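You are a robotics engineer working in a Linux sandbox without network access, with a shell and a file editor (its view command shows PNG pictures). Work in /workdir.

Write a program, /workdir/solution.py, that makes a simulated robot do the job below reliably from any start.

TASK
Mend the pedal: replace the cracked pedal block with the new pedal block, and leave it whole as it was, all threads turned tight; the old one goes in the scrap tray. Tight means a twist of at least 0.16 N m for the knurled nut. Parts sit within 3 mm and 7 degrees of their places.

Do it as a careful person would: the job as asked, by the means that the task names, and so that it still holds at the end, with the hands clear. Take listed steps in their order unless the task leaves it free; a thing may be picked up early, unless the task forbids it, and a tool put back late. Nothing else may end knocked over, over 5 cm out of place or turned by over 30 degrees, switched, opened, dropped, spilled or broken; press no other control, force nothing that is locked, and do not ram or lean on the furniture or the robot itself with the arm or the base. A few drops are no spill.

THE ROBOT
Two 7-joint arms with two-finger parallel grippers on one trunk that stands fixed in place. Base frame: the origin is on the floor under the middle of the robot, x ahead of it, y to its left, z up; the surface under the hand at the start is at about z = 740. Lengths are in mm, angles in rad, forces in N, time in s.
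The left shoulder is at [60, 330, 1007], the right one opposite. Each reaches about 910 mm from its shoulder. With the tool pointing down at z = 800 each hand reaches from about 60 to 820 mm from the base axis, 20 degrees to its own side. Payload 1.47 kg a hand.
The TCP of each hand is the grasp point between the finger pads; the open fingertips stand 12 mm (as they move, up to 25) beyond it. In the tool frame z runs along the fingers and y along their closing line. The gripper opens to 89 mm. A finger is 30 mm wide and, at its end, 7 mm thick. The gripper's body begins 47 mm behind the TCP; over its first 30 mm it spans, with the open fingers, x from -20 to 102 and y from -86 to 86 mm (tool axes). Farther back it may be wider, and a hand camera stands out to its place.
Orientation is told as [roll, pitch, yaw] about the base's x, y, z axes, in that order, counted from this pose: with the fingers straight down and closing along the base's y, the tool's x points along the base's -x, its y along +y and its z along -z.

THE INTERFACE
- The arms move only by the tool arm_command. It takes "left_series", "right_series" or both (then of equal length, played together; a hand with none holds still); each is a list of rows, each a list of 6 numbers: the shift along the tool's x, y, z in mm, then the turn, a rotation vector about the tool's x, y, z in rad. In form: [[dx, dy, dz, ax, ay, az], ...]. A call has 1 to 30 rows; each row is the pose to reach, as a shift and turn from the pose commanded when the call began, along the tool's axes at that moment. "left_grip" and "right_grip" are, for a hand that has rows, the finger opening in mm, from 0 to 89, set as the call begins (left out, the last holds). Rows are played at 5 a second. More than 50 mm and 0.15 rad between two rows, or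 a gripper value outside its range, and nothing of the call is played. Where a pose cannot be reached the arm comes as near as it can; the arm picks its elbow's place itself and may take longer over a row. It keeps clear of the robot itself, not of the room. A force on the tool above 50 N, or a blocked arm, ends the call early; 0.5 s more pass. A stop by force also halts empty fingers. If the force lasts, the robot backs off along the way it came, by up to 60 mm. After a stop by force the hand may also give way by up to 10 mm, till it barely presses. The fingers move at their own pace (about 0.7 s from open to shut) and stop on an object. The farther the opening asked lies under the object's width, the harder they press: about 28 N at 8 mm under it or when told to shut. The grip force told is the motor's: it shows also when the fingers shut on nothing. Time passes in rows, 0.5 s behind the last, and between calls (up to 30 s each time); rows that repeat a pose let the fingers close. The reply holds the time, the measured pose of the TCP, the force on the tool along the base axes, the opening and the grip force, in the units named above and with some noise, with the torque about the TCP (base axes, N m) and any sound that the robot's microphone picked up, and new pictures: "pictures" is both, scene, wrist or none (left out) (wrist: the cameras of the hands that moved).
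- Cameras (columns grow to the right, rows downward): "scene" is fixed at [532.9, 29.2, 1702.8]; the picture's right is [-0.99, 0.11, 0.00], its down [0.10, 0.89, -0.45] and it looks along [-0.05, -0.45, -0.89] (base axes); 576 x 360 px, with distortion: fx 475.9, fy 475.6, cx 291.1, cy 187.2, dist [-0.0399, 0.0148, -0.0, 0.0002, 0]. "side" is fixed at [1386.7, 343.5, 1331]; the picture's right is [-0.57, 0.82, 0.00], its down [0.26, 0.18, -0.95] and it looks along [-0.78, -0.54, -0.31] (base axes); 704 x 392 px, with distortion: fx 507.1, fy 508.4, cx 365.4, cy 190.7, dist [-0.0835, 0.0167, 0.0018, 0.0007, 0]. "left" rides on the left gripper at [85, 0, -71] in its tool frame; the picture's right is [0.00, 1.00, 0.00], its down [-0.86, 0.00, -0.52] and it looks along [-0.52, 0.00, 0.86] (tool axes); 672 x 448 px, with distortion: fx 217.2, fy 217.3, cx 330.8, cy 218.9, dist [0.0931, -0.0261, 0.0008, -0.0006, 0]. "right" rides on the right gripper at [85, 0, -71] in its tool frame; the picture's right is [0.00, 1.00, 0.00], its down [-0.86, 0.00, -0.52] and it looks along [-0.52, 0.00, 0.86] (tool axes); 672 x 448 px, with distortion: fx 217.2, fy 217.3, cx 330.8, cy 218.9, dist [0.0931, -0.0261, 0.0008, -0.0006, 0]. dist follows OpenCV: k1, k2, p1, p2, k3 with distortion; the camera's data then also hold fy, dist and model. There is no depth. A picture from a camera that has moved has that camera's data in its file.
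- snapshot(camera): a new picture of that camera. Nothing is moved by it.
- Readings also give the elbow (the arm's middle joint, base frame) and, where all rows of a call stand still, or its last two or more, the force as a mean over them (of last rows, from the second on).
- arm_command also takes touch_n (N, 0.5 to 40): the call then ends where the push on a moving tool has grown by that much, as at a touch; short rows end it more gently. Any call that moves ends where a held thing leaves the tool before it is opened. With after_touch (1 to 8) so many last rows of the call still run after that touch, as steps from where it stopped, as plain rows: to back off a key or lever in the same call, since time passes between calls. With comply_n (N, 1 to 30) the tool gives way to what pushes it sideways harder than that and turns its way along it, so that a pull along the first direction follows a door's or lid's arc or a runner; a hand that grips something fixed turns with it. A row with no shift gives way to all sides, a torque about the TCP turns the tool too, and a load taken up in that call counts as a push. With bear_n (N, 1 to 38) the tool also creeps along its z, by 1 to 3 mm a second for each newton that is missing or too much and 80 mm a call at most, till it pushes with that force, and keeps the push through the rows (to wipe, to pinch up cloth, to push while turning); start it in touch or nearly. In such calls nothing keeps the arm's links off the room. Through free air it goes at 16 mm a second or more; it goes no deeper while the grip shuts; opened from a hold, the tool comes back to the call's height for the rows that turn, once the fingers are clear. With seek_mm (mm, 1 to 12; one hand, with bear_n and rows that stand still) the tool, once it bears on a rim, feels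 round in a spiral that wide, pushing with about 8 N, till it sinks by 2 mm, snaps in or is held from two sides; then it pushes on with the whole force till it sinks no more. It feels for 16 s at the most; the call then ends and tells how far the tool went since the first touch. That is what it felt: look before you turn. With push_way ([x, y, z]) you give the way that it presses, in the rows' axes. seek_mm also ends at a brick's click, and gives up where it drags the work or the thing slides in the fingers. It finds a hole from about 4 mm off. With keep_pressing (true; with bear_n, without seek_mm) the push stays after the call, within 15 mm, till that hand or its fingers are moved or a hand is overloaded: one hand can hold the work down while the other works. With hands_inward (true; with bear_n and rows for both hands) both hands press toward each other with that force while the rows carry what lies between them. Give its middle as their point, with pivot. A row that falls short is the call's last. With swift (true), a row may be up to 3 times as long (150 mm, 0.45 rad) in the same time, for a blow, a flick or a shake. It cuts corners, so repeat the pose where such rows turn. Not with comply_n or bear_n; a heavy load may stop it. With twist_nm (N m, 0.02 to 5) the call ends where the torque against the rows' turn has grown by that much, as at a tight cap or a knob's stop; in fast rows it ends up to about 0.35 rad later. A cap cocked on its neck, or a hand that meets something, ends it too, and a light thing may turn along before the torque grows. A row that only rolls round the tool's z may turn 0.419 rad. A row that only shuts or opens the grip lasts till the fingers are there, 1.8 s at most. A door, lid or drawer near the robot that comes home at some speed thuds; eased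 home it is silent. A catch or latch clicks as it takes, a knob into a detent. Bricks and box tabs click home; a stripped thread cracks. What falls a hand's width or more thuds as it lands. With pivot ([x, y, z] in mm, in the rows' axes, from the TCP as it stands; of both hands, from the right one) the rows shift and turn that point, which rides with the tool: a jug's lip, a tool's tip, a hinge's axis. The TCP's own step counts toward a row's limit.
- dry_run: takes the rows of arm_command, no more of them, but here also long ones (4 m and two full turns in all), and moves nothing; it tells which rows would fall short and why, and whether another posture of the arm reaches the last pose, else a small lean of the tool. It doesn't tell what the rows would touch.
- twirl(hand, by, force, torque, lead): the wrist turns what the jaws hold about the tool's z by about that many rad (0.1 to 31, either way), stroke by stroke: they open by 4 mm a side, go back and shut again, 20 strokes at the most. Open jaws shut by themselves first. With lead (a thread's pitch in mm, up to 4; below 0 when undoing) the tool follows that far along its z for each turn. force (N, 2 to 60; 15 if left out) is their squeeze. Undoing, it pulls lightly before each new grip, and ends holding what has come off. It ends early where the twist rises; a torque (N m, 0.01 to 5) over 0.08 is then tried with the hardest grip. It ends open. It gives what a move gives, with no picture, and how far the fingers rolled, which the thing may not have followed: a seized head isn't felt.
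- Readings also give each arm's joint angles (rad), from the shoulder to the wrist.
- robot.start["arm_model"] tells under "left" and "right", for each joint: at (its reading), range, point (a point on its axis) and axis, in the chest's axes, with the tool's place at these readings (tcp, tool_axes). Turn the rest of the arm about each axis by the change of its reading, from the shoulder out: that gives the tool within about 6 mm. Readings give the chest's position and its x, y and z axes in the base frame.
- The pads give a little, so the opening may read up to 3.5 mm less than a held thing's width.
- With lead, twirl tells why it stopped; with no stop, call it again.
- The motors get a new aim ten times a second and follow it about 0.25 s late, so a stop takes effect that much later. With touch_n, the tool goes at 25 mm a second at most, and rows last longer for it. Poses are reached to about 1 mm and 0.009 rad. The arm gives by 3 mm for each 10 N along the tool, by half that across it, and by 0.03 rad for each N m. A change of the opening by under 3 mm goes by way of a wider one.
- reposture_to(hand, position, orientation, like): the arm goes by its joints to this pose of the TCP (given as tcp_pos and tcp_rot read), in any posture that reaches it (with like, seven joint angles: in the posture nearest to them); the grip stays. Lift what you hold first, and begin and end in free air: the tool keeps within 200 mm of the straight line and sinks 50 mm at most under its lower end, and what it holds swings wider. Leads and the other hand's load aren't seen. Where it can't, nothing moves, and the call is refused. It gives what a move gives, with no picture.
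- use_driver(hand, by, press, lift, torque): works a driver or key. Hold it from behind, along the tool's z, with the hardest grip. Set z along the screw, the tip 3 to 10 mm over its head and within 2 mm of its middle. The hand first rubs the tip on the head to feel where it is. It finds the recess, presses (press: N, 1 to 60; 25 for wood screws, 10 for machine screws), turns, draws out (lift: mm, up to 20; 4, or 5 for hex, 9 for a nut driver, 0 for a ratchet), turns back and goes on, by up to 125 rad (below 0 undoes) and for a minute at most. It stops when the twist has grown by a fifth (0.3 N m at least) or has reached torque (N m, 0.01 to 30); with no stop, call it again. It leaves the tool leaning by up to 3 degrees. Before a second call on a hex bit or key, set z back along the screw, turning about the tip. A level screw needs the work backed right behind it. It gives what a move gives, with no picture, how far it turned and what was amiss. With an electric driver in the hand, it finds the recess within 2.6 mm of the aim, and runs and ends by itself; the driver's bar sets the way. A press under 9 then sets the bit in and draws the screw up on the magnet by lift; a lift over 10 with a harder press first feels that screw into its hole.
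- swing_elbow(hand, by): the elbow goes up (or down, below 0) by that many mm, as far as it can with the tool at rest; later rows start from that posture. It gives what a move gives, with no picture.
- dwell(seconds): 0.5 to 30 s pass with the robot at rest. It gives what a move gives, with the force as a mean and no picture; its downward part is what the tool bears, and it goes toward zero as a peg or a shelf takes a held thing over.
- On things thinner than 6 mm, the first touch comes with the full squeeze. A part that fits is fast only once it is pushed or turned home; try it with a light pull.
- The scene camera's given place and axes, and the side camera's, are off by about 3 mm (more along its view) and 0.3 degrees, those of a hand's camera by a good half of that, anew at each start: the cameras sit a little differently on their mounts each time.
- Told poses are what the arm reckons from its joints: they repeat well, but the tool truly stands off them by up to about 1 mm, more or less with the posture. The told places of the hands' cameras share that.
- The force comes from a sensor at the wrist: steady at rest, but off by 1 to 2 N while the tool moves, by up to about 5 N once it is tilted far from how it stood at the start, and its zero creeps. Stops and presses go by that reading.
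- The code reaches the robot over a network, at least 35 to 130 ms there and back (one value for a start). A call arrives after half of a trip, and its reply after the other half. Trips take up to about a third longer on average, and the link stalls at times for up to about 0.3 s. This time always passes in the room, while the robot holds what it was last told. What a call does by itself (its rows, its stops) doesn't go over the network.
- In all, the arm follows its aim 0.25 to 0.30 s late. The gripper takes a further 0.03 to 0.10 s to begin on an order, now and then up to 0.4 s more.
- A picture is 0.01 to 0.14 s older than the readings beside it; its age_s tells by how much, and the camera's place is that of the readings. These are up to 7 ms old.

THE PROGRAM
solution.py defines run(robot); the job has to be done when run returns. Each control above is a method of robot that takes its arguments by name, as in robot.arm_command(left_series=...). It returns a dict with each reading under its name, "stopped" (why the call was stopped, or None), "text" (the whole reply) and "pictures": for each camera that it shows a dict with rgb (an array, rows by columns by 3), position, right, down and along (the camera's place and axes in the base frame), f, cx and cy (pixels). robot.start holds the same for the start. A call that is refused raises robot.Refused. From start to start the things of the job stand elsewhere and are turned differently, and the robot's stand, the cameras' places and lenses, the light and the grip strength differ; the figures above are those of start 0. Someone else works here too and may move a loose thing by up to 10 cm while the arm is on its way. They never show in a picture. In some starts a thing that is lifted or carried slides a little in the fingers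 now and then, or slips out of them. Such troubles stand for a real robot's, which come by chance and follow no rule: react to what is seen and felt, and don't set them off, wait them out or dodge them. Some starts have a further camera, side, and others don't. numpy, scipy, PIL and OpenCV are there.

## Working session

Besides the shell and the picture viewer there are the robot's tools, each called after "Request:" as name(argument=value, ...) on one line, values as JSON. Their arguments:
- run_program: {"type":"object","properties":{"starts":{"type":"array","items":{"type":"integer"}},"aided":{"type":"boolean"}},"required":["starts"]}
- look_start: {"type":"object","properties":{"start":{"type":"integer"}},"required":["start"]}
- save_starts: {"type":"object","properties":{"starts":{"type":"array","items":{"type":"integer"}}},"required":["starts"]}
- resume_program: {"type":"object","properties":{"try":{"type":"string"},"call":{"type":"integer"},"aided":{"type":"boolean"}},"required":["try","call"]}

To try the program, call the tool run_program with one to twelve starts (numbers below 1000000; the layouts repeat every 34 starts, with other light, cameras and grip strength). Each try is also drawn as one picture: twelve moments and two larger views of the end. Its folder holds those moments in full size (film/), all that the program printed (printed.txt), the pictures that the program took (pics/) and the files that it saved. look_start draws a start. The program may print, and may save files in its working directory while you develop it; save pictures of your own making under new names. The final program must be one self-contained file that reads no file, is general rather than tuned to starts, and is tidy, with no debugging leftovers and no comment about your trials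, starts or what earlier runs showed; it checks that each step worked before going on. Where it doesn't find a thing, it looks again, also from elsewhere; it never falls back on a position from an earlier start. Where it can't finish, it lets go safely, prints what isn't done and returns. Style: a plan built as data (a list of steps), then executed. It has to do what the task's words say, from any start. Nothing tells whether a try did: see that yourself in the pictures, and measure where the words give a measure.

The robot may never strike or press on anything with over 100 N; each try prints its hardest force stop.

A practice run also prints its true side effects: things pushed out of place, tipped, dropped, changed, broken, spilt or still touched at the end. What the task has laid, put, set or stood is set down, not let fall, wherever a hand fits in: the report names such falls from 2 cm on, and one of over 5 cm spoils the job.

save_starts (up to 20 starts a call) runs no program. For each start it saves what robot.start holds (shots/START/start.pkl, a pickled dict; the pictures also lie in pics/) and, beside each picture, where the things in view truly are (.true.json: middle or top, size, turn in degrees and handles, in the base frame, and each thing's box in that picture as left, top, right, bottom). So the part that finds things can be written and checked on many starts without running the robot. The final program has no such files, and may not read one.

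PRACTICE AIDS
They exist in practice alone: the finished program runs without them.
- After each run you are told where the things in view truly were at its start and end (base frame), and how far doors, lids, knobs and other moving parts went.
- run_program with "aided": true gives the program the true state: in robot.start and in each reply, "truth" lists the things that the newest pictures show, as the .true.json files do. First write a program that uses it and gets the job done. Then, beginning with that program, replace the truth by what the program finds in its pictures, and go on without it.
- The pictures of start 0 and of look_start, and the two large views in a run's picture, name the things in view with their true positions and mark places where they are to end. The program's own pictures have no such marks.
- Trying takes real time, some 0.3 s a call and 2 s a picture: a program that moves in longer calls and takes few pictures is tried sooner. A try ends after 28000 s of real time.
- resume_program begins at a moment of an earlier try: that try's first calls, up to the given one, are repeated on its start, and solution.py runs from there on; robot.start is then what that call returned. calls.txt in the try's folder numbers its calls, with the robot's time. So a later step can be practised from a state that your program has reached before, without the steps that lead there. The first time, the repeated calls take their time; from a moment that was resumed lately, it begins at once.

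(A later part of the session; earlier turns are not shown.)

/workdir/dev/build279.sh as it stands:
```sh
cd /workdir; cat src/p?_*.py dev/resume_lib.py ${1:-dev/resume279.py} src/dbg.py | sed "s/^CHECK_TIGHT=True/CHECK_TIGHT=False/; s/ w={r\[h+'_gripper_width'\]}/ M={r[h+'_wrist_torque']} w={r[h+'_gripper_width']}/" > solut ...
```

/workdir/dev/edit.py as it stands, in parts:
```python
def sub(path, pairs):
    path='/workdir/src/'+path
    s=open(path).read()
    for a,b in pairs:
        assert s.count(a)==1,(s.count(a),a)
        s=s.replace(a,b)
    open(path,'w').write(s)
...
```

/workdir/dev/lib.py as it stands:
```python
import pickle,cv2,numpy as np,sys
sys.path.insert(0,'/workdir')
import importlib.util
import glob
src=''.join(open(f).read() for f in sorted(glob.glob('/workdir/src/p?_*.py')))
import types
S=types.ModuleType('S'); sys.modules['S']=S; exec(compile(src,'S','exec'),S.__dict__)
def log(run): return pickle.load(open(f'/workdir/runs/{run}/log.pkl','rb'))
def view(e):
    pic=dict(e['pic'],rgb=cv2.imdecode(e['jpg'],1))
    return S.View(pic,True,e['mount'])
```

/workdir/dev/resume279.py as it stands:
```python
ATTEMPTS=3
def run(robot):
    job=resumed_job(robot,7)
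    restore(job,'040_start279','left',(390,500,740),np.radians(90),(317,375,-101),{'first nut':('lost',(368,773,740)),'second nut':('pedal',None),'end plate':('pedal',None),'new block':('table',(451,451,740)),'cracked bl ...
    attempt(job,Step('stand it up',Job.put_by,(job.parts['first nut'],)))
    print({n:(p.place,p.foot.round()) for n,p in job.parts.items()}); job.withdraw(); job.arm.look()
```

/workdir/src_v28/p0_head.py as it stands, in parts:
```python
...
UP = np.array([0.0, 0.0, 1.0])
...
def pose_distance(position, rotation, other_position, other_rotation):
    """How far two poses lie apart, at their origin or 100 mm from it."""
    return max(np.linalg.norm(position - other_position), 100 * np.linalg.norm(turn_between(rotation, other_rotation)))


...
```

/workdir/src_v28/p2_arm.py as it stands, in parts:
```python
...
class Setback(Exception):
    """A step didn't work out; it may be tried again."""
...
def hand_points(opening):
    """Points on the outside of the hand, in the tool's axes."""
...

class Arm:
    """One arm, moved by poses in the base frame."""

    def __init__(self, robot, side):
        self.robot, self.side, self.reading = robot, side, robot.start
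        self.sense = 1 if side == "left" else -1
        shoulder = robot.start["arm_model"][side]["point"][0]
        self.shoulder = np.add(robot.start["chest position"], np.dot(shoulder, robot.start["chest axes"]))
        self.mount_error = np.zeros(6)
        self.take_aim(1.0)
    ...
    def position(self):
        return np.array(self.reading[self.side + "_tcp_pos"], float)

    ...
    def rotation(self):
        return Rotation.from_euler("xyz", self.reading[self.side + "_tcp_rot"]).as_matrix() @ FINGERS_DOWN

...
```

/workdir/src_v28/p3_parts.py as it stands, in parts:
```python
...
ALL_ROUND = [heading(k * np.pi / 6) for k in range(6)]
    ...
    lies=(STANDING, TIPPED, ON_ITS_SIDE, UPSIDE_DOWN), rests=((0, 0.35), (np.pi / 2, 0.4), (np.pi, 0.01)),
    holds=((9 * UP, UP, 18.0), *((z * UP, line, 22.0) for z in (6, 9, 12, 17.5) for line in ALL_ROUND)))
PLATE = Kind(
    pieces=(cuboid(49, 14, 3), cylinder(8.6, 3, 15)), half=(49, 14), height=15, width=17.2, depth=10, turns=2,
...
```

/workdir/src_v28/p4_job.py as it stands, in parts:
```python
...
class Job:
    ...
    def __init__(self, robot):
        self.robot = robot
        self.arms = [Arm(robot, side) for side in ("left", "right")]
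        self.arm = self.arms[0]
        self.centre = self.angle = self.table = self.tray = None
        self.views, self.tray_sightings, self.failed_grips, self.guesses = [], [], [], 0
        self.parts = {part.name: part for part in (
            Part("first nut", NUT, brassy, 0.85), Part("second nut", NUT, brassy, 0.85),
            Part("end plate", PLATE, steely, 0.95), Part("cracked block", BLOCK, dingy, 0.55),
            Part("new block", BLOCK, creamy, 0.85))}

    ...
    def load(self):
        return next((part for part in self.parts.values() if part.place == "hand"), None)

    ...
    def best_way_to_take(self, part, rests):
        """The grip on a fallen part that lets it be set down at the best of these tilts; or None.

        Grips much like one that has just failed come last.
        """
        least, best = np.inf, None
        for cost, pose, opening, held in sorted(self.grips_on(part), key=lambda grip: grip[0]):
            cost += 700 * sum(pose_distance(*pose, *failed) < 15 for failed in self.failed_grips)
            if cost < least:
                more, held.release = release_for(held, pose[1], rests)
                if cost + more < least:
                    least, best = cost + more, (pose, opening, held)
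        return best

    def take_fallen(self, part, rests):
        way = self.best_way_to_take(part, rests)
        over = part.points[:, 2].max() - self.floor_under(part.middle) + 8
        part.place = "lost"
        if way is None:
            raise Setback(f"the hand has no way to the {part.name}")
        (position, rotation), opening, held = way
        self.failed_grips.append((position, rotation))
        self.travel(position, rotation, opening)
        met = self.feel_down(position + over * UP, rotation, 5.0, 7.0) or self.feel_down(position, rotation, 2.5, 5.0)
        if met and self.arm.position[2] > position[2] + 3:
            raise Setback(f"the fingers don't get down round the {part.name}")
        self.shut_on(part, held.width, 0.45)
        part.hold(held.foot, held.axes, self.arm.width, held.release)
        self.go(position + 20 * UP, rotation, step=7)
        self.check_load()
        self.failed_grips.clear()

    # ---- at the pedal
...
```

```bash
cd /workdir && cp final_v28.py solution.py; ls runs/041_start279; grep -n "take_fallen" runs/041_start279/trace.txt | cut -c1-420
```

```text
calls.txt
film
film.png
log.pkl
pics
printed.txt
solution.py
trace.txt
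29:28 t=189.7 put_by.take_fallen.travel.rise {} rows=6 p=[367.7, 773.9, 926.4] r=[0.0, 0.0, -0.278] F=[0.1, 0.3, 0.0] M=[-0.05, 0.01, 0.01] w=59.5 gf=0.1 q7=1.723
30:29 t=190.7 put_by.take_fallen.travel.sweep.roll {'left_grip': 38.0} rows=2 p=[367.6, 773.7, 925.8] r=[-0.002, -0.002, 0.267] F=[-0.1, 0.2, -0.3] M=[-0.01, -0.01, 0.01] w=37.6 gf=0.1 q7=2.234
31:30 t=191.6 put_by.take_fallen.travel.sweep {'left_grip': 38.0} rows=1 p=[353.2, 768.8, 925.6] r=[-0.002, -0.004, 0.262] F=[0.1, 0.5, -0.3] M=[-0.09, 0.02, 0.01] w=37.6 gf=0.1 q7=2.227
32:31 t=192.8 put_by.take_fallen.travel {} rows=3 p=[353.6, 768.6, 926.1] r=[-0.002, -0.358, 0.256] F=[-0.1, 0.5, -0.3] M=[-0.09, -0.02, -0.03] w=37.6 gf=0.1 q7=1.972
33:32 t=198.3 put_by.take_fallen.feel_down {'touch_n': 7.0} rows=24 p=[352.0, 769.5, 806.2] r=[0.0, -0.358, 0.256] F=[0.0, 0.4, -0.3] M=[-0.08, -0.02, -0.02] w=37.6 gf=0.1 q7=1.602
34:33 t=199.2 put_by.take_fallen.feel_down {'touch_n': 7.0} rows=1 p=[352.3, 769.4, 801.6] r=[0.0, -0.358, 0.259] F=[-0.2, 0.3, -0.3] M=[-0.06, -0.04, 0.0] w=37.6 gf=0.1 q7=1.59
35:34 t=202.5 put_by.take_fallen.feel_down {'touch_n': 5.0} rows=13 p=[352.4, 769.1, 777.0] r=[0.0, -0.358, 0.259] F=[0.0, 0.2, 0.8] M=[-0.1, -0.02, -0.01] w=37.6 gf=0.1 q7=1.508 STOP stopped in row 13 (left hand): the force on the tool changed by as much as was asked; the commanded pose now lies on the row's line, as far along as the tool got
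67:64 t=258.6 put_by.take_fallen.travel.rise {} rows=6 p=[369.3, 774.2, 925.9] r=[0.0, 0.002, -0.278] F=[0.1, 0.1, -0.6] M=[-0.03, 0.0, 0.01] w=59.5 gf=0.0 q7=1.66
68:65 t=259.6 put_by.take_fallen.travel.sweep.roll {'left_grip': 38.0} rows=2 p=[368.1, 774.7, 926.3] r=[0.0, 0.0, 0.264] F=[-0.1, 0.7, 0.0] M=[-0.11, -0.03, 0.02] w=37.6 gf=0.1 q7=2.159
69:66 t=260.8 put_by.take_fallen.travel.sweep {'left_grip': 38.0} rows=2 p=[361.5, 772.2, 926.0] r=[0.0, -0.176, 0.262] F=[-0.3, 0.7, -0.5] M=[-0.12, -0.07, 0.0] w=37.6 gf=0.0 q7=2.073
70:67 t=266.3 put_by.take_fallen.feel_down {'touch_n': 7.0} rows=24 p=[361.6, 772.0, 809.9] r=[0.0, -0.174, 0.262] F=[-0.2, 0.7, -0.3] M=[-0.12, -0.04, 0.02] w=37.6 gf=0.0 q7=1.861
71:68 t=267.4 put_by.take_fallen.feel_down {'touch_n': 7.0} rows=2 p=[361.5, 771.9, 800.0] r=[0.0, -0.174, 0.262] F=[0.1, 0.8, -0.1] M=[-0.13, -0.01, 0.0] w=37.6 gf=0.0 q7=1.843
72:69 t=270.7 put_by.take_fallen.feel_down {'touch_n': 5.0} rows=13 p=[361.8, 772.0, 775.5] r=[0.002, -0.174, 0.262] F=[-0.3, 0.5, 1.3] M=[-0.1, -0.07, -0.01] w=37.6 gf=0.1 q7=1.798 STOP stopped in row 13 (left hand): the force on the tool changed by as much as was asked; the commanded pose now lies on the row's line, as far along as the tool got
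103:98 t=324.2 put_by.take_fallen.travel.rise {} rows=6 p=[368.8, 774.6, 926.4] r=[0.002, 0.002, -0.279] F=[-0.1, 0.7, -0.1] M=[-0.11, -0.03, 0.01] w=59.5 gf=0.1 q7=1.518
104:99 t=325.5 put_by.take_fallen.travel.sweep {'left_grip': 38.0} rows=3 p=[352.3, 771.0, 926.4] r=[0.002, 0.0, 0.04] F=[-0.6, 0.4, 0.1] M=[-0.05, -0.09, 0.01] w=37.6 gf=0.1 q7=1.775
105:100 t=326.8 put_by.take_fallen.travel {} rows=3 p=[352.7, 770.3, 925.7] r=[0.0, -0.352, 0.035] F=[-0.8, 0.7, -0.5] M=[-0.14, -0.14, -0.02] w=37.6 gf=0.1 q7=1.555
106:101 t=332.2 put_by.take_fallen.feel_down {'touch_n': 7.0} rows=24 p=[352.7, 771.2, 805.9] r=[-0.004, -0.36, 0.036] F=[-0.1, 0.8, 0.0] M=[-0.14, -0.02, -0.01] w=37.6 gf=0.1 q7=1.293
107:102 t=333.1 put_by.take_fallen.feel_down {'touch_n': 7.0} rows=1 p=[352.5, 771.2, 801.3] r=[-0.004, -0.36, 0.036] F=[-0.7, 0.7, 0.0] M=[-0.12, -0.1, -0.02] w=37.6 gf=0.2 q7=1.283
108:103 t=336.4 put_by.take_fallen.feel_down {'touch_n': 5.0} rows=13 p=[352.3, 771.3, 777.2] r=[-0.002, -0.36, 0.036] F=[0.1, 0.2, 0.8] M=[-0.08, -0.08, -0.01] w=37.2 gf=0.1 q7=1.229 STOP stopped in row 13 (left hand): the force on the tool changed by as much as was asked; the commanded pose now lies on the row's line, as far along as the tool got
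```

```bash
cd /workdir && diff -r src src_v28 -x __pycache__ && python - <<'E'
import sys; sys.path.insert(0,'dev')
from edit import sub
sub('p3_parts.py',[("""    holds=((9 * UP, UP, 18.0), *((z * UP, line, 22.0) for z in (6, 9, 12, 17.5) for line in ALL_ROUND)))
""","""    holds=(*(((x, 0, 9), UP, 18.0) for x in (0, -10)),
           *((z * UP, line, 22.0) for z in (6, 9, 12, 17.5) for line in ALL_ROUND)))
""")])
sub('p2_arm.py',[("""class Arm:
""",'''def lowest_of_hand(position, rotation, opening):
    return position[2] + (hand_points(opening) @ rotation[2]).min()


class Arm:
''')])
sub('p4_job.py',[
("""        self.views, self.tray_sightings, self.failed_grips, self.guesses = [], [], [], 0
""","""        self.views, self.tray_sightings, self.failed_grips, self.ledges, self.guesses = [], [], [], [], 0
"""),
("""        Grips much like one that has just failed come last.
""","""        Grips much like one that has just failed come last, and so do those that reach under a ledge felt beside it.
"""),
("""            cost += 700 * sum(pose_distance(*pose, *failed) < 15 for failed in self.failed_grips)
""","""            cost += 700 * sum(pose_distance(*pose, *failed) < 15 for failed in self.failed_grips)
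            cost += 700 * sum(lowest_of_hand(*pose, opening) < ledge for ledge in self.ledges)
"""),
("""        if met and self.arm.position[2] > position[2] + 3:
            raise Setback(f"the fingers don't get down round the {part.name}")
""","""        if met and self.arm.position[2] > position[2] + 3:
            self.ledges.append(lowest_of_hand(self.arm.position, rotation, opening))
            raise Setback(f"the fingers don't get down round the {part.name}")
"""),
("""        self.failed_grips.clear()
""","""        self.failed_grips, self.ledges = [], []
"""),
])
E
sed -n 232,255p src/p3_parts.py; sed -i 's/^ATTEMPTS=3/ATTEMPTS=5/' dev/resume279.py; bash dev/build279.sh
```

```text
        core, rim = view.sample(face + np.array([1.5 * ring, 5.5 * ring]))[..., LIGHT]
        return np.clip(np.median(rim) - core.mean(), 0, 0.8) - 0.4 * abs(sight)

    def fit(self, spot, floor_under, lies=None):
        """The resting pose near a spot that matches best: (score, foot, axes). Poses off the floor must earn it."""
        corners = np.vstack(self.kind.pieces) - self.kind.height / 2 * UP
        size = np.linalg.norm(corners, axis=1).max()

        def pose(lie, x):
            axes = turned(UP, x[3] / size) @ turned([x[4], x[5], 0], 1 / size) @ lie
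            middle = at_height(x, floor_under(x) + abs(x[2]) - (corners @ axes[2]).min())
            return middle - self.kind.height / 2 * axes[:, 2], axes

        def judge(lie, x):
            foot, axes = pose(lie, x)
            rise = abs(x[2]) - (corners @ axes[2]).min() + (corners @ lie[2]).min()
            needs_prop = lie is LEANING or lie is PROPPED
            return self.match(foot, axes) - 0.04 * np.sqrt(abs(rise) + np.hypot(x[4], x[5])) - 0.07 * needs_prop

        starts = [np.array([*(spot + along * size * heading(turn))[:2], 0, size * turn, 0, 0])
                  for turn in np.arange(12) * np.pi / 6 for along in (-0.55, 0, 0.55)]
        fits = [(*climb(partial(judge, lie), start), lie) for lie in lies or self.kind.lies
                for start in sorted(starts, key=lambda x: -judge(lie, x))[:3]]
        score, x, lie = max(fits, key=lambda fit: fit[0])
```

Request:
resume_program(try="040_start279", call=68, aided=true)

```text
start 279: the program ran to its end; ended at 827 s after 365 calls; force stops 0; side effects: seat cup tipped; pedal nut on the floor; seat cup was pushed out of place; picture: runs/042_start279/film.png
truly, at the start (base frame, mm): pedal block middle [390.0, 533.0, 826.0], turned -90.0 degrees; pedal block middle [451.0, 451.0, 776.0], turned -107.0 degrees; pedal barrel middle [390.0, 500.0, 825.0], turned -90.0 degrees; pedal end plate middle [390.0, 500.0, 870.0], turned -90.0 degrees; knurled nut middle [390.0, 533.0, 874.0], turned -90.0 degrees; knurled nut middle [390.0, 467.0, 874.0], turned -90.0 degrees; cracked pedal block middle [390.0, 467.0, 826.0], turned -90.0 degrees; scrap tray top [317.0, 375.0, 744.0], turned -101.0 degrees; leaflet middle [585.0, 482.0, 873.0], turned -92.0 degrees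; scrap tray middle [317.0, 375.0, 755.0], turned -101.0 degrees; rubber pad middle [380.0, 818.0, 755.0], turned -90.0 degrees; saddle washer middle [317.0, 818.0, 758.0], turned -90.0 degrees; nose spacer middle [506.0, 818.0, 771.0], turned -90.0 degrees
truly, at the end (base frame, mm): pedal block middle [390.0, 533.0, 826.0], turned -90.0 degrees; pedal block middle [451.0, 451.0, 776.0], turned -107.0 degrees; pedal barrel middle [390.0, 500.0, 825.0], turned -90.0 degrees; pedal end plate middle [390.0, 500.0, 870.0], turned -90.0 degrees; knurled nut middle [32.0, 673.0, 11.0], turned -153.0 degrees; knurled nut middle [390.0, 467.0, 874.0], turned -90.0 degrees; cracked pedal block middle [390.0, 467.0, 826.0], turned -90.0 degrees; scrap tray top [317.0, 375.0, 744.0], turned -101.0 degrees; leaflet middle [585.0, 482.0, 873.0], turned -92.0 degrees; scrap tray middle [317.0, 375.0, 755.0], turned -101.0 degrees; spring cup middle [398.0, 690.0, 745.0], turned 148.0 degrees
[27 t=186.0] FOUND first nut fallen tilt 90 ('knurled', 90, [0, 1, 0])
[34 t=205.1] stand it up: the fingers don't get down round the first nut
[63 t=255.5] FOUND first nut fallen tilt 90 ('knurled', 90, [0, 0, 0])
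[105 t=334.4] FOUND first nut fallen tilt 90 ('knurled', 90, [-1, 1, 0])
[118 t=362.6] stand it up: the first nut has left the fingers
[144 t=406.4] FOUND first nut fallen tilt 43 ('pedal b', 0, [57, 355, -73])
[150 t=423.0] stand it up: the fingers don't get down round the first nut
[179 t=468.0] FOUND first nut fallen tilt 43 ('pedal b', 0, [57, 354, -72])
[223 t=548.5] FOUND first nut fallen tilt 90 ('pedal b', 0, [4, 114, -75])
[268 t=636.2] FOUND first nut fallen tilt 78 ('pedal b', 0, [5, 125, -74])
[314 t=725.0] FOUND first nut fallen tilt 84 ('pedal b', 0, [1, 145, -75])
[322 t=745.9] stand it up: the fingers missed the first nut
[351 t=796.8] FOUND first nut fallen tilt 90 ('pedal b', 0, [-13, 148, -75])
[360 t=821.6] stand it up: the first nut has left the fingers
[360 t=821.6] {'first nut': ('lost', array([385., 680., 740.])), 'second nut': ('pedal', array([390., 467., 865.])), 'end plate': ('pedal', array([390., 500., 862.])), 'cracked block': ('pedal', array([390., 467., 790.])), 'new block': ('table', array([451., 452., 740.]))}
```

```bash
cd /workdir && cp final_v28.py solution.py; awk '$1>=63 && $1<=120' runs/042_start279/trace.txt | grep -v look_round | sed 's/ q7=[-0-9.]*//; s/STOP stopped in row/STOP/; s/(left hand).*//' | cut -c1-260
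```

```text
64 t=261.1 put_by.take_fallen.travel.rise {} rows=6 p=[368.3, 773.4, 926.0] r=[0.002, 0.005, -0.276] F=[-0.4, 0.4, -0.7] M=[-0.08, -0.05, 0.0] w=59.5 gf=0.0
65 t=262.4 put_by.take_fallen.travel.sweep.roll {'left_grip': 34.0} rows=3 p=[367.9, 774.1, 925.7] r=[-0.003, 0.0, -1.321] F=[0.1, 0.4, -0.2] M=[-0.07, -0.01, 0.02] w=33.5 gf=0.0
66 t=263.2 put_by.take_fallen.travel.sweep {'left_grip': 34.0} rows=1 p=[368.0, 773.6, 925.9] r=[-0.003, 0.0, -1.316] F=[-0.1, 0.9, -0.5] M=[-0.14, -0.03, 0.02] w=33.5 gf=0.0
67 t=268.7 put_by.take_fallen.feel_down {'touch_n': 7.0} rows=24 p=[368.2, 773.5, 809.1] r=[-0.003, 0.0, -1.316] F=[0.0, 0.3, 0.1] M=[-0.04, 0.0, 0.02] w=33.5 gf=0.0
68 t=272.0 put_by.take_fallen.feel_down {'touch_n': 5.0} rows=13 p=[368.5, 772.7, 778.0] r=[-0.003, 0.0, -1.316] F=[-0.2, 1.0, -0.1] M=[-0.16, -0.05, 0.02] w=33.5 gf=0.0
69 t=273.0 put_by.take_fallen.shut_on.grip {'left_grip': 0.0} rows=1 p=[368.7, 772.7, 778.1] r=[-0.002, 0.0, -1.316] F=[-0.1, 1.0, 0.2] M=[-0.13, -0.07, 0.02] w=17.9 gf=28.2
70 t=274.3 put_by.take_fallen {} rows=3 p=[368.4, 772.2, 797.9] r=[-0.002, 0.0, -1.316] F=[0.0, 0.8, -0.4] M=[-0.12, -0.02, 0.02] w=17.9 gf=28.5
71 t=277.0 put_by.set_aside.travel.rise {} rows=8 p=[367.8, 772.5, 939.5] r=[-0.003, 0.0, -1.316] F=[-0.2, 0.6, -0.8] M=[-0.09, -0.04, 0.01] w=17.9 gf=28.3
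72 t=279.0 put_by.set_aside.travel.sweep.roll {} rows=7 p=[367.5, 773.5, 939.1] r=[0.0, 0.002, 2.426] F=[-0.1, 0.6, -0.7] M=[-0.09, -0.02, 0.02] w=17.9 gf=27.8
73 t=280.3 put_by.set_aside.travel.sweep {} rows=3 p=[389.1, 656.6, 938.5] r=[-0.002, 0.004, 2.421] F=[-0.1, 0.5, -0.5] M=[-0.09, -0.01, 0.02] w=17.9 gf=27.5
74 PIC12 put_by.set_aside.look held knurled nut off(tool)=[ 1.  -0.1  0.5] tilt=90
75 t=284.4 put_by.set_aside.set_down.lower {} rows=14 p=[390.3, 656.6, 794.6] r=[-0.002, 0.004, 2.421] F=[0.0, 0.5, -0.7] M=[-0.09, -0.01, 0.02] w=17.9 gf=28.2
76 t=286.7 put_by.set_aside.set_down.feel_down {'touch_n': 3.0} rows=13 p=[390.6, 656.5, 779.5] r=[-0.002, 0.004, 2.421] F=[-0.2, 0.6, 0.0] M=[-0.08, -0.05, 0.02] w=17.9 gf=27.8 STOP 9 
77 t=287.8 put_by.set_aside.set_down.let_go.grip {'left_grip': 30.9} rows=1 p=[390.6, 656.5, 779.4] r=[-0.002, 0.004, 2.421] F=[-0.2, 0.8, 0.0] M=[-0.11, -0.03, 0.02] w=30.4 gf=0.0
78 t=288.9 put_by.set_aside.set_down.let_go {} rows=2 p=[390.2, 656.2, 797.3] r=[-0.002, 0.004, 2.421] F=[-0.2, 0.3, -0.2] M=[-0.05, -0.04, 0.02] w=30.4 gf=0.2
106 t=339.3 put_by.take_fallen.travel.rise {} rows=6 p=[392.0, 655.2, 926.9] r=[0.0, 0.003, -0.473] F=[-0.2, 0.7, 0.1] M=[-0.11, -0.03, 0.01] w=59.5 gf=0.0
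107 t=341.0 put_by.take_fallen.travel.sweep.roll {'left_grip': 38.0} rows=5 p=[392.1, 655.4, 926.4] r=[0.0, 0.004, -2.347] F=[0.0, 0.0, 0.1] M=[-0.01, -0.01, 0.03] w=37.6 gf=0.1
108 t=341.9 put_by.take_fallen.travel.sweep {'left_grip': 38.0} rows=1 p=[397.9, 661.4, 926.3] r=[0.0, 0.002, -2.353] F=[-0.6, 0.5, 0.3] M=[-0.08, -0.1, 0.02] w=37.6 gf=0.0
109 t=343.2 put_by.take_fallen.travel {} rows=3 p=[397.8, 661.3, 926.9] r=[0.0, -0.269, -2.354] F=[-0.5, 0.2, 0.1] M=[-0.02, -0.09, 0.05] w=37.6 gf=0.0
110 t=348.6 put_by.take_fallen.feel_down {'touch_n': 7.0} rows=24 p=[398.1, 661.7, 809.5] r=[0.002, -0.271, -2.354] F=[-0.6, 0.6, 0.2] M=[-0.07, -0.1, 0.06] w=37.6 gf=0.0
111 t=349.7 put_by.take_fallen.feel_down {'touch_n': 7.0} rows=2 p=[398.1, 661.5, 800.6] r=[0.002, -0.271, -2.354] F=[-0.6, 0.2, 0.0] M=[-0.04, -0.09, 0.04] w=37.6 gf=0.2
112 t=353.0 put_by.take_fallen.feel_down {'touch_n': 5.0} rows=13 p=[398.1, 661.7, 770.5] r=[0.002, -0.271, -2.352] F=[-0.3, 0.2, 0.4] M=[0.0, -0.06, 0.04] w=37.6 gf=0.1
113 t=354.0 put_by.take_fallen.shut_on.grip {'left_grip': 0.0} rows=1 p=[398.2, 661.6, 770.7] r=[0.002, -0.269, -2.354] F=[-0.2, 0.4, 0.0] M=[-0.07, -0.07, 0.04] w=22.4 gf=28.4
114 t=355.3 put_by.take_fallen {} rows=3 p=[398.3, 662.2, 790.3] r=[0.0, -0.269, -2.354] F=[-0.5, 0.2, -0.4] M=[-0.01, -0.09, 0.02] w=22.4 gf=28.2
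115 t=358.6 put_by.set_aside.travel.rise {} rows=8 p=[398.5, 661.5, 932.7] r=[0.0, -0.271, -2.354] F=[-0.6, 0.0, -0.9] M=[-0.02, -0.09, 0.04] w=22.4 gf=27.7
116 t=360.0 put_by.set_aside.travel {} rows=3 p=[398.1, 660.8, 932.6] r=[-0.002, 0.004, -2.354] F=[-0.9, 0.2, -0.6] M=[-0.03, -0.13, 0.01] w=22.4 gf=28.2
117 t=361.4 put_by.set_aside.travel.sweep {} rows=4 p=[362.8, 663.1, 933.0] r=[0.005, -0.002, -2.822] F=[-0.6, 0.3, -0.6] M=[-0.04, -0.09, 0.02] w=21.6 gf=1.4
118 t=362.6 put_by.set_aside.travel {} rows=9 p=[361.8, 664.7, 932.9] r=[-0.007, 0.133, -2.82] F=[-1.2, 0.9, 0.3] M=[-0.12, -0.14, 0.0] w=0.0 gf=22.6 STOP 3 
```

View /workdir/runs/042_start279/film.png

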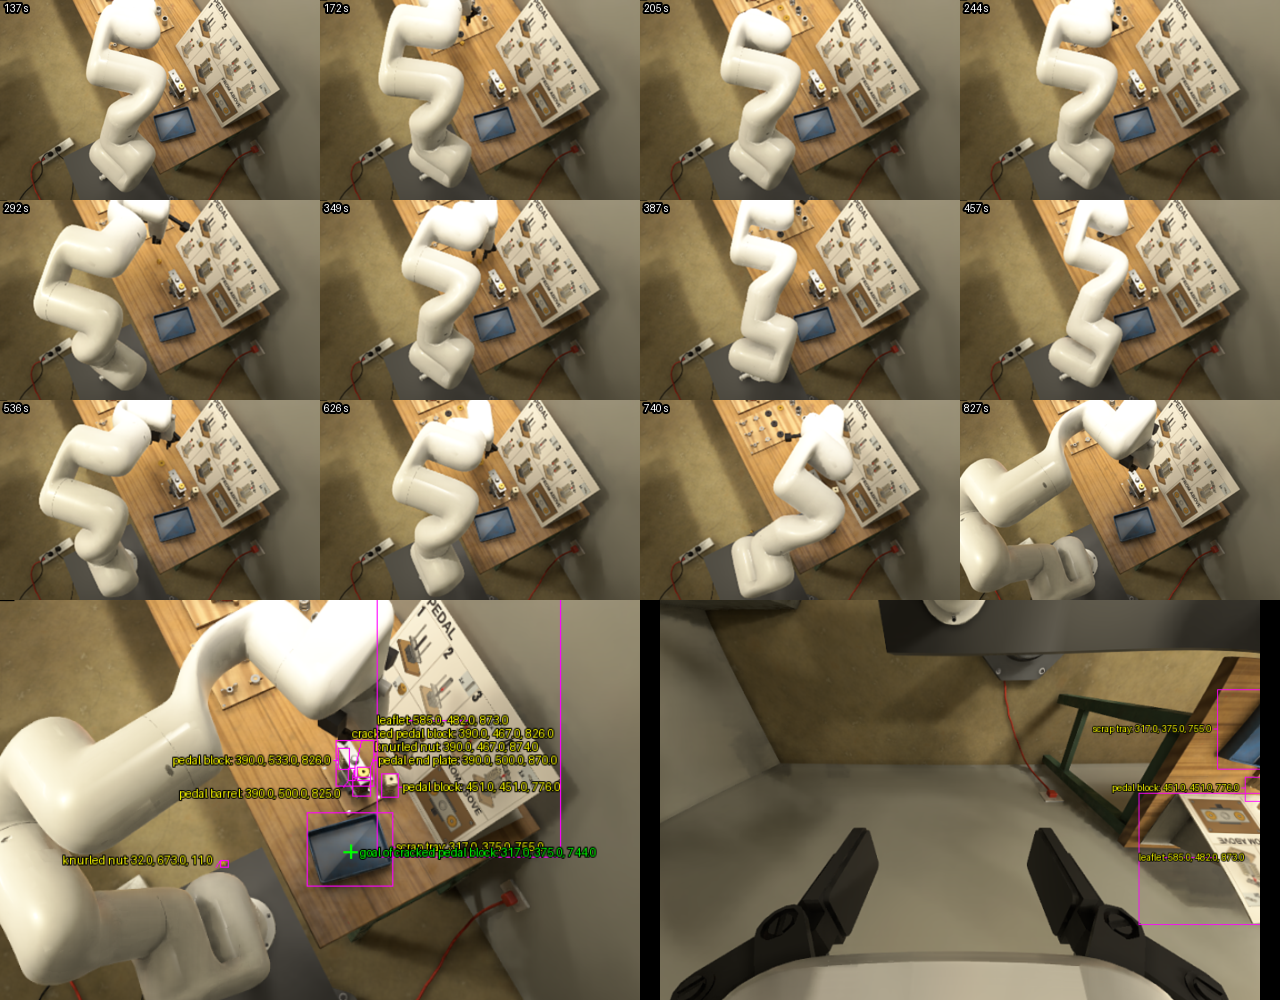

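```bash
cd /workdir && sed -n 138,258p src/p3_parts.py; grep -n "PIC" runs/042_start279/trace.txt | cut -c1-150 | sed -n 18,60p; cat dev/t_lies.py | head -50
```

```text
# ---------------------------------------------------------------- finding a part that has fallen

def ramp(value, zero, span):
    return np.clip((value - zero) / span, -1, 1)


def brassy(light, red, yellow):
    glare = (light > 0.3) & (red < -0.15)
    golden = np.minimum(ramp(yellow - 1.5 * red, 0.17, 0.1), ramp(yellow, -0.15, 0.1))
    return golden * np.clip(light + 2.2, 0, 1) * ~glare


def steely(light, red, yellow):
    return np.minimum.reduce([ramp(-red - yellow, 0.27, 0.12), ramp(red, -0.38, 0.08), ramp(light, -1.3, 0.3)])


def creamy(light, red, yellow):
    return np.minimum.reduce([ramp(-red - 0.5 * yellow, 0.15, 0.08), ramp(red, -0.36, 0.08), ramp(light, -1.0, 0.3),
                              ramp(-yellow, 0.06, 0.06)])


def tray_region(red, yellow):
    """The pixels within the outline of the largest blue patch."""
    blue = cv2.morphologyEx(np.uint8(red + yellow < -0.8), cv2.MORPH_OPEN, np.ones((3, 3)))
    patches, _ = cv2.findContours(blue, cv2.RETR_EXTERNAL, cv2.CHAIN_APPROX_SIMPLE)
    region = np.zeros_like(blue)
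    if patches:
        cv2.fillConvexPoly(region, cv2.convexHull(max(patches, key=cv2.contourArea)), 1)
    return region > 0


def dingy(light, red, yellow):
    """The cracked block is as brown as wood, but greyer than the wood round it, and lined both ways."""
    brown = np.minimum(ramp(red, -0.14, 0.05), ramp(0.28 - np.abs(yellow + 0.05), 0, 0.1))
    red_around = (cv2.medianBlur(np.uint8(np.clip(300 * red * (brown > 0) + 150, 0, 255)), 81) - 150.0) / 300
    greyer = np.clip(red_around - cv2.GaussianBlur(red, (0, 0), 1.5), -0.05, 0.1)
    crossed = np.log(np.sqrt(np.abs(cv2.cornerMinEigenVal(light, 5))) + 0.002)
    grooved = cv2.GaussianBlur(np.minimum(cv2.morphologyEx(light, cv2.MORPH_BLACKHAT, np.ones((5, 5))), 0.3), (0, 0), 2)
    on_wood = ramp(42 * greyer + 2 * np.clip(crossed - np.median(crossed), 0, 1.5) + 13 * grooved, 1.4, 1.5)
    return np.minimum(np.where(tray_region(red, yellow), 1, on_wood), brown)


class Silhouettes:
    """Views reduced to how much each pixel has a part's tint, from -1 to 1, with the known things blanked out."""

    def __init__(self, views, part, known):
        self.kind, self.masks = part.kind, []
        for view in views:
            mask = np.float32(part.tint(*np.moveaxis(view.layers, -1, 0)))
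            for corners in map(view.project, known):
                if corners.min() > -100:
                    cv2.fillConvexPoly(mask, cv2.convexHull(np.int32(corners)), 0)
            self.masks.append((view, mask))

    def spots(self, centre, possible):
        """Where the tint stands out from its surroundings, at the height of the part lying or standing."""
        step, found = 3.0, []
        for height in {14, max(self.kind.height - 4, 14)}:
            points, score = grid(centre + height * UP, 300, step), 0.0
            for view, mask in self.masks:
                plan = cv2.remap(mask, np.float32(view.project(points)), None, cv2.INTER_LINEAR)
                score += (ring_mean(plan, 0, 9, step) - 0.7 * ring_mean(plan, 15, 29, step)) / len(self.masks)
            score *= possible(points.reshape(-1, 3)).reshape(score.shape)
            found += [points[cell] for cell in peaks(score, 9, 10 if height == 14 else 3, 0.1)]
        return found

    def match(self, foot, axes):
        """How much more of the tint lies inside the part's outline than round it; a nut's bore counts too."""
        total = 0.0
        for view, mask in self.masks:
            outlines = [view.project(foot + piece @ axes.T) for piece in self.kind.pieces]
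            corner = np.floor(np.vstack(outlines).min(0)) - 5
            size = np.int32(np.vstack(outlines).max(0) - corner) + 6
            if corner.min() < -90 or size.max() > 300:
                continue
            inside = np.zeros(size[::-1], np.uint8)
            for outline in outlines:
                cv2.fillConvexPoly(inside, cv2.convexHull(np.int32((outline - corner) * 16)), 255, cv2.LINE_AA, 4)
            rim = cv2.dilate(inside, np.ones((7, 7))) - inside
            seen = cv2.warpAffine(mask, np.column_stack([np.eye(2), -corner]), tuple(size))
            total += np.average(seen, weights=inside) - np.average(seen, weights=rim)
            if self.kind is NUT:
                total += 0.4 * self.bore_contrast(view, foot, axes)
        return total / len(self.masks)

    @staticmethod
    def bore_contrast(view, foot, axes):
        """Above zero where a bore that should show does, below where it doesn't."""
        sight = (view.origin - foot) @ axes[:, 2] / np.linalg.norm(view.origin - foot)
        if abs(sight) < 0.3:
            return 0.0
        face, ring = foot + NUT.height * (sight > 0) * axes[:, 2], circle(np.zeros(3), 1, 8) @ axes.T
        core, rim = view.sample(face + np.array([1.5 * ring, 5.5 * ring]))[..., LIGHT]
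        return np.clip(np.median(rim) - core.mean(), 0, 0.8) - 0.4 * abs(sight)

    def fit(self, spot, floor_under, lies=None):
        """The resting pose near a spot that matches best: (score, foot, axes). Poses off the floor must earn it."""
        corners = np.vstack(self.kind.pieces) - self.kind.height / 2 * UP
        size = np.linalg.norm(corners, axis=1).max()

        def pose(lie, x):
            axes = turned(UP, x[3] / size) @ turned([x[4], x[5], 0], 1 / size) @ lie
            middle = at_height(x, floor_under(x) + abs(x[2]) - (corners @ axes[2]).min())
            return middle - self.kind.height / 2 * axes[:, 2], axes

        def judge(lie, x):
            foot, axes = pose(lie, x)
            rise = abs(x[2]) - (corners @ axes[2]).min() + (corners @ lie[2]).min()
            needs_prop = lie is LEANING or lie is PROPPED
            return self.match(foot, axes) - 0.04 * np.sqrt(abs(rise) + np.hypot(x[4], x[5])) - 0.07 * needs_prop

        starts = [np.array([*(spot + along * size * heading(turn))[:2], 0, size * turn, 0, 0])
                  for turn in np.arange(12) * np.pi / 6 for along in (-0.55, 0, 0.55)]
        fits = [(*climb(partial(judge, lie), start), lie) for lie in lies or self.kind.lies
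                for start in sorted(starts, key=lambda x: -judge(lie, x))[:3]]
        score, x, lie = max(fits, key=lambda fit: fit[0])
        return (score, *pose(lie, x))
102:99 PIC17 put_by._find_fallen.find_fallen.find_below.confirm_fallen.look_round under knurled nut [393.0, 655.0, 751.0] tilt=90
108:105 PIC18 put_by._find_fallen.find_fallen.find_below.confirm_fallen.look_round under knurled nut [393.0, 655.0, 751.0] tilt=90
126:121 PIC19 put_by._find_fallen.find_fallen.find_below.look_round under pedal block [390.0, 533.0, 826.0] tilt=0
129:124 PIC20 put_by._find_fallen.find_fallen.find_below.look_round under pedal block [390.0, 533.0, 826.0] tilt=0
132:127 PIC21 put_by._find_fallen.find_fallen.find_below.look_round under pedal block [390.0, 533.0, 826.0] tilt=0
137:132 PIC22 put_by._find_fallen.find_fallen.find_below.confirm_fallen.look_round under pedal block [390.0, 533.0, 826.0] tilt=0
143:138 PIC23 put_by._find_fallen.find_fallen.find_below.confirm_fallen.look_round under pedal block [390.0, 533.0, 826.0] tilt=0
149:144 PIC24 put_by._find_fallen.find_fallen.find_below.confirm_fallen.look_round under pedal block [390.0, 533.0, 826.0] tilt=0
163:156 PIC25 put_by._find_fallen.find_fallen.find_below.look_round under pedal block [390.0, 533.0, 826.0] tilt=0
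166:159 PIC26 put_by._find_fallen.find_fallen.find_below.look_round under pedal block [390.0, 533.0, 826.0] tilt=0
169:162 PIC27 put_by._find_fallen.find_fallen.find_below.look_round under pedal block [390.0, 533.0, 826.0] tilt=0
174:167 PIC28 put_by._find_fallen.find_fallen.find_below.confirm_fallen.look_round under pedal block [390.0, 533.0, 826.0] tilt=0
180:173 PIC29 put_by._find_fallen.find_fallen.find_below.confirm_fallen.look_round under pedal block [390.0, 533.0, 826.0] tilt=0
186:179 PIC30 put_by._find_fallen.find_fallen.find_below.confirm_fallen.look_round under pedal block [390.0, 533.0, 826.0] tilt=0
198:190 PIC31 put_by.set_aside.look held pedal block off(tool)=[-53.8  25.1 140.4] tilt=0
208:200 PIC32 put_by._find_fallen.find_fallen.find_below.look_round under pedal block [390.0, 533.0, 826.0] tilt=0
211:203 PIC33 put_by._find_fallen.find_fallen.find_below.look_round under pedal block [390.0, 533.0, 826.0] tilt=0
214:206 PIC34 put_by._find_fallen.find_fallen.find_below.look_round under pedal block [390.0, 533.0, 826.0] tilt=0
219:211 PIC35 put_by._find_fallen.find_fallen.find_below.confirm_fallen.look_round under pedal block [390.0, 533.0, 826.0] tilt=0
225:217 PIC36 put_by._find_fallen.find_fallen.find_below.confirm_fallen.look_round under pedal block [390.0, 533.0, 826.0] tilt=0
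231:223 PIC37 put_by._find_fallen.find_fallen.find_below.confirm_fallen.look_round under pedal block [390.0, 533.0, 826.0] tilt=0
244:235 PIC38 put_by.set_aside.look held pedal block off(tool)=[-65.8 119.   76. ] tilt=0
254:245 PIC39 put_by._find_fallen.find_fallen.find_below.look_round under pedal block [390.0, 533.0, 826.0] tilt=0
257:248 PIC40 put_by._find_fallen.find_fallen.find_below.look_round under pedal block [390.0, 533.0, 826.0] tilt=0
260:251 PIC41 put_by._find_fallen.find_fallen.find_below.look_round under pedal block [390.0, 533.0, 826.0] tilt=0
265:256 PIC42 put_by._find_fallen.find_fallen.find_below.confirm_fallen.look_round under pedal block [390.0, 533.0, 826.0] tilt=0
271:262 PIC43 put_by._find_fallen.find_fallen.find_below.confirm_fallen.look_round under pedal block [390.0, 533.0, 826.0] tilt=0
277:268 PIC44 put_by._find_fallen.find_fallen.find_below.confirm_fallen.look_round under pedal block [390.0, 533.0, 826.0] tilt=0
291:281 PIC45 put_by.set_aside.look held pedal block off(tool)=[-95.2 132.3  21.3] tilt=0
301:291 PIC46 put_by._find_fallen.find_fallen.find_below.look_round under pedal block [390.0, 533.0, 826.0] tilt=0
304:294 PIC47 put_by._find_fallen.find_fallen.find_below.look_round under pedal block [390.0, 533.0, 826.0] tilt=0
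307:297 PIC48 put_by._find_fallen.find_fallen.find_below.look_round under pedal block [390.0, 533.0, 826.0] tilt=0
312:302 PIC49 put_by._find_fallen.find_fallen.find_below.confirm_fallen.look_round under pedal block [390.0, 533.0, 826.0] tilt=0
318:308 PIC50 put_by._find_fallen.find_fallen.find_below.confirm_fallen.look_round under pedal block [390.0, 533.0, 826.0] tilt=0
324:314 PIC51 put_by._find_fallen.find_fallen.find_below.confirm_fallen.look_round under pedal block [390.0, 533.0, 826.0] tilt=0
340:328 PIC52 put_by._find_fallen.find_fallen.find_below.look_round under pedal block [390.0, 533.0, 826.0] tilt=0
343:331 PIC53 put_by._find_fallen.find_fallen.find_below.look_round under pedal block [390.0, 533.0, 826.0] tilt=0
346:334 PIC54 put_by._find_fallen.find_fallen.find_below.look_round under pedal block [390.0, 533.0, 826.0] tilt=0
351:339 PIC55 put_by._find_fallen.find_fallen.find_below.confirm_fallen.look_round under pedal block [390.0, 533.0, 826.0] tilt=0
357:345 PIC56 put_by._find_fallen.find_fallen.find_below.confirm_fallen.look_round under pedal block [390.0, 533.0, 826.0] tilt=0
363:351 PIC57 put_by._find_fallen.find_fallen.find_below.confirm_fallen.look_round under pedal block [390.0, 533.0, 826.0] tilt=0
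380:365 PIC58 
from t_top2 import *
import glob,os,sys
runs=[os.path.basename(r) for r in sorted(glob.glob('/workdir/runs/03[25]_start*')+glob.glob('/workdir/runs/02[0-8]_start*')) if os.path.exists(r+'/log.pkl') and 'FOUND' in open(r+'/printed.txt').read() and any(('FOUND cracked' in l or 'FOUND new block' in l) for l in open(r+'/printed.txt'))]
for run in runs[int(sys.argv[1])::2]:
    L=log(run); done=[]
    for k in range(len(L)-2):
        if all('confirm_fallen' in e['tag'] for e in L[k:k+3]) and (k==0 or 'confirm_fallen' not in L[k-1]['tag']):
            name='cracked block' if 'scrap' in L[k]['tag'] else 'new block' if L[k]['parts']['new block'][0]=='lost' else None
            if not name: continue
            T=[t for e in L[k:k+3] for t in e['truth'] if 'block' in t['name'] and ('cracked' in t['name'])==('cracked' in name) and t['centre'][2]<800]
            if not T: continue
            T=T[0]
            if S.apart(T['centre'],L[k]['p'])>30 or any(np.linalg.norm(np.subtract(T['centre'],d))<3 for d in done): continue
            done.append(T['centre'])
            try: j,_=job_from(run,k+2)
            except Exception as e: continue
            part=j.parts[name]; sil=j.silhouettes([view(e) for e in L[k:k+3]],part); o=[]
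            for lie in S.BLOCK.lies[1:]:
                s,f,a=sil.fit(np.array(T['centre']),j.floor_under,[lie]); o.append('%.2f(%2d)'%(s,np.degrees(np.arccos(abs(a[2,2])))))
            print(run,name[:3],'true',T['tilt'],round(T['centre'][2]-740),*o,flush=True)
```

```bash
cd /workdir && cat dev/t_top2.py | head -40; cat dev/t_base.py | head -60; python - <<'E'
import pickle,cv2,numpy as np
L=pickle.load(open('/workdir/runs/042_start279/log.pkl','rb'))
ims=[cv2.imdecode(L[k]['jpg'],1)[...,::-1] for k in (22,23,24,35,36,37)]
m=np.vstack([np.hstack(ims[:3]),np.hstack(ims[3:])]); cv2.imwrite('/tmp/cup.png',m)
E
```

```text
from lib import *
import time
def job_from(run,k=-1):
    L=log(run); lay=int(run.split('start')[1])%34
    class R:
        start=pickle.load(open(f'/workdir/shots/{lay}/start.pkl','rb')); Refused=Exception
    j=S.Job(R()); e=L[k]; j.centre,j.angle=e['centre'],e['angle']; j.arm=min(j.arms,key=lambda a:S.apart(a.shoulder,j.centre))
    j.views=[view(dict(x,mount=e['mount'])) for x in L[:4]]; j.table=S.TableMap(j.views,j.centre)
    for v in j.views[::-1]: j.note_tray(v)
    for n,(pl,f,a) in e['parts'].items():
        if f is not None: j.parts[n].put(pl,f,a)
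    return j,L
def top_fit(j,L,part,k):
    vs=[view(e) for e in L[k:][:3]]; j.look_round=lambda *a:vs
    return j.fit_on_pedal(part)
if __name__=='__main__':
    for run in ('031_start3','031_start9','031_start1','031_start23','031_start0','031_start2','031_start10','031_start5'):
        j,L=job_from(run); part=[p for p in j.parts.values() if p.place=='lost'][0]; t=time.time()
        s,f,a=top_fit(j,L,part,-3); part.put('fallen',f,a); t1=time.time()-t
        c=0; w=j.best_way_to_take(part,part.kind.rests)
        print(run,round(s,2),round(t1),'s',round(c) if w else None,w and (((w[0][0]-j.centre)@S.turned(S.UP,j.angle)).round(),w[0][1][:,2].round(2),(w[0][1][:,1]@S.turned(S.UP,j.angle)).round(2),w[1],w[2].release[:,2].round(2)))
    exec(open('/workdir/dev/resume_lib.py').read(),S.__dict__)
    for run in ('029_start257','030_start257'):
        class R:
            start=pickle.load(open('/workdir/shots/19/start.pkl','rb')); Refused=Exception
        j=S.Job(R()); S.restore(j,'027_start257','left',(629,7,740),np.radians(45),(447,-37,-110),{'first nut':('table',(725,187,740)),'second nut':('table',(714,126,740)),'end plate':('lost',(629,7,740)),'new block':('table',(615,155,740)),'cracked block':('pedal',None)})
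        part=j.parts['end plate']; s,f,a=top_fit(j,log(run),part,3); part.put('fallen',f,a); c=0; w=j.best_way_to_take(part,part.kind.rests)
        print(run,round(s,2),part.middle.round(),np.degrees(np.arccos(a[2,2])).round(),w and (w[0][0].round(),w[0][1][:,2].round(2),w[1],w[2].width,w[2].release[:,2].round(2)))
from t_top2 import *
from PIL import Image
ims=[]
for run in ('032_start0','032_start9','032_start23'):
    j,L=job_from(run,5); row=[]
    for v in j.views[1:4]:
        ax=S.turned(S.UP,j.angle); G=S.grid(j.level(j.centre,12),100,0.5,ax)
        im=cv2.remap(v.picture['rgb'],np.float32(v.project(G)),None,cv2.INTER_CUBIC)
        cv2.rectangle(im,(200-132,200-92),(200+132,200+92),(255,0,255),1); row.append(im)
    ims.append(np.hstack(row))
Image.fromarray(np.vstack(ims)).save('/tmp/v.png')
```

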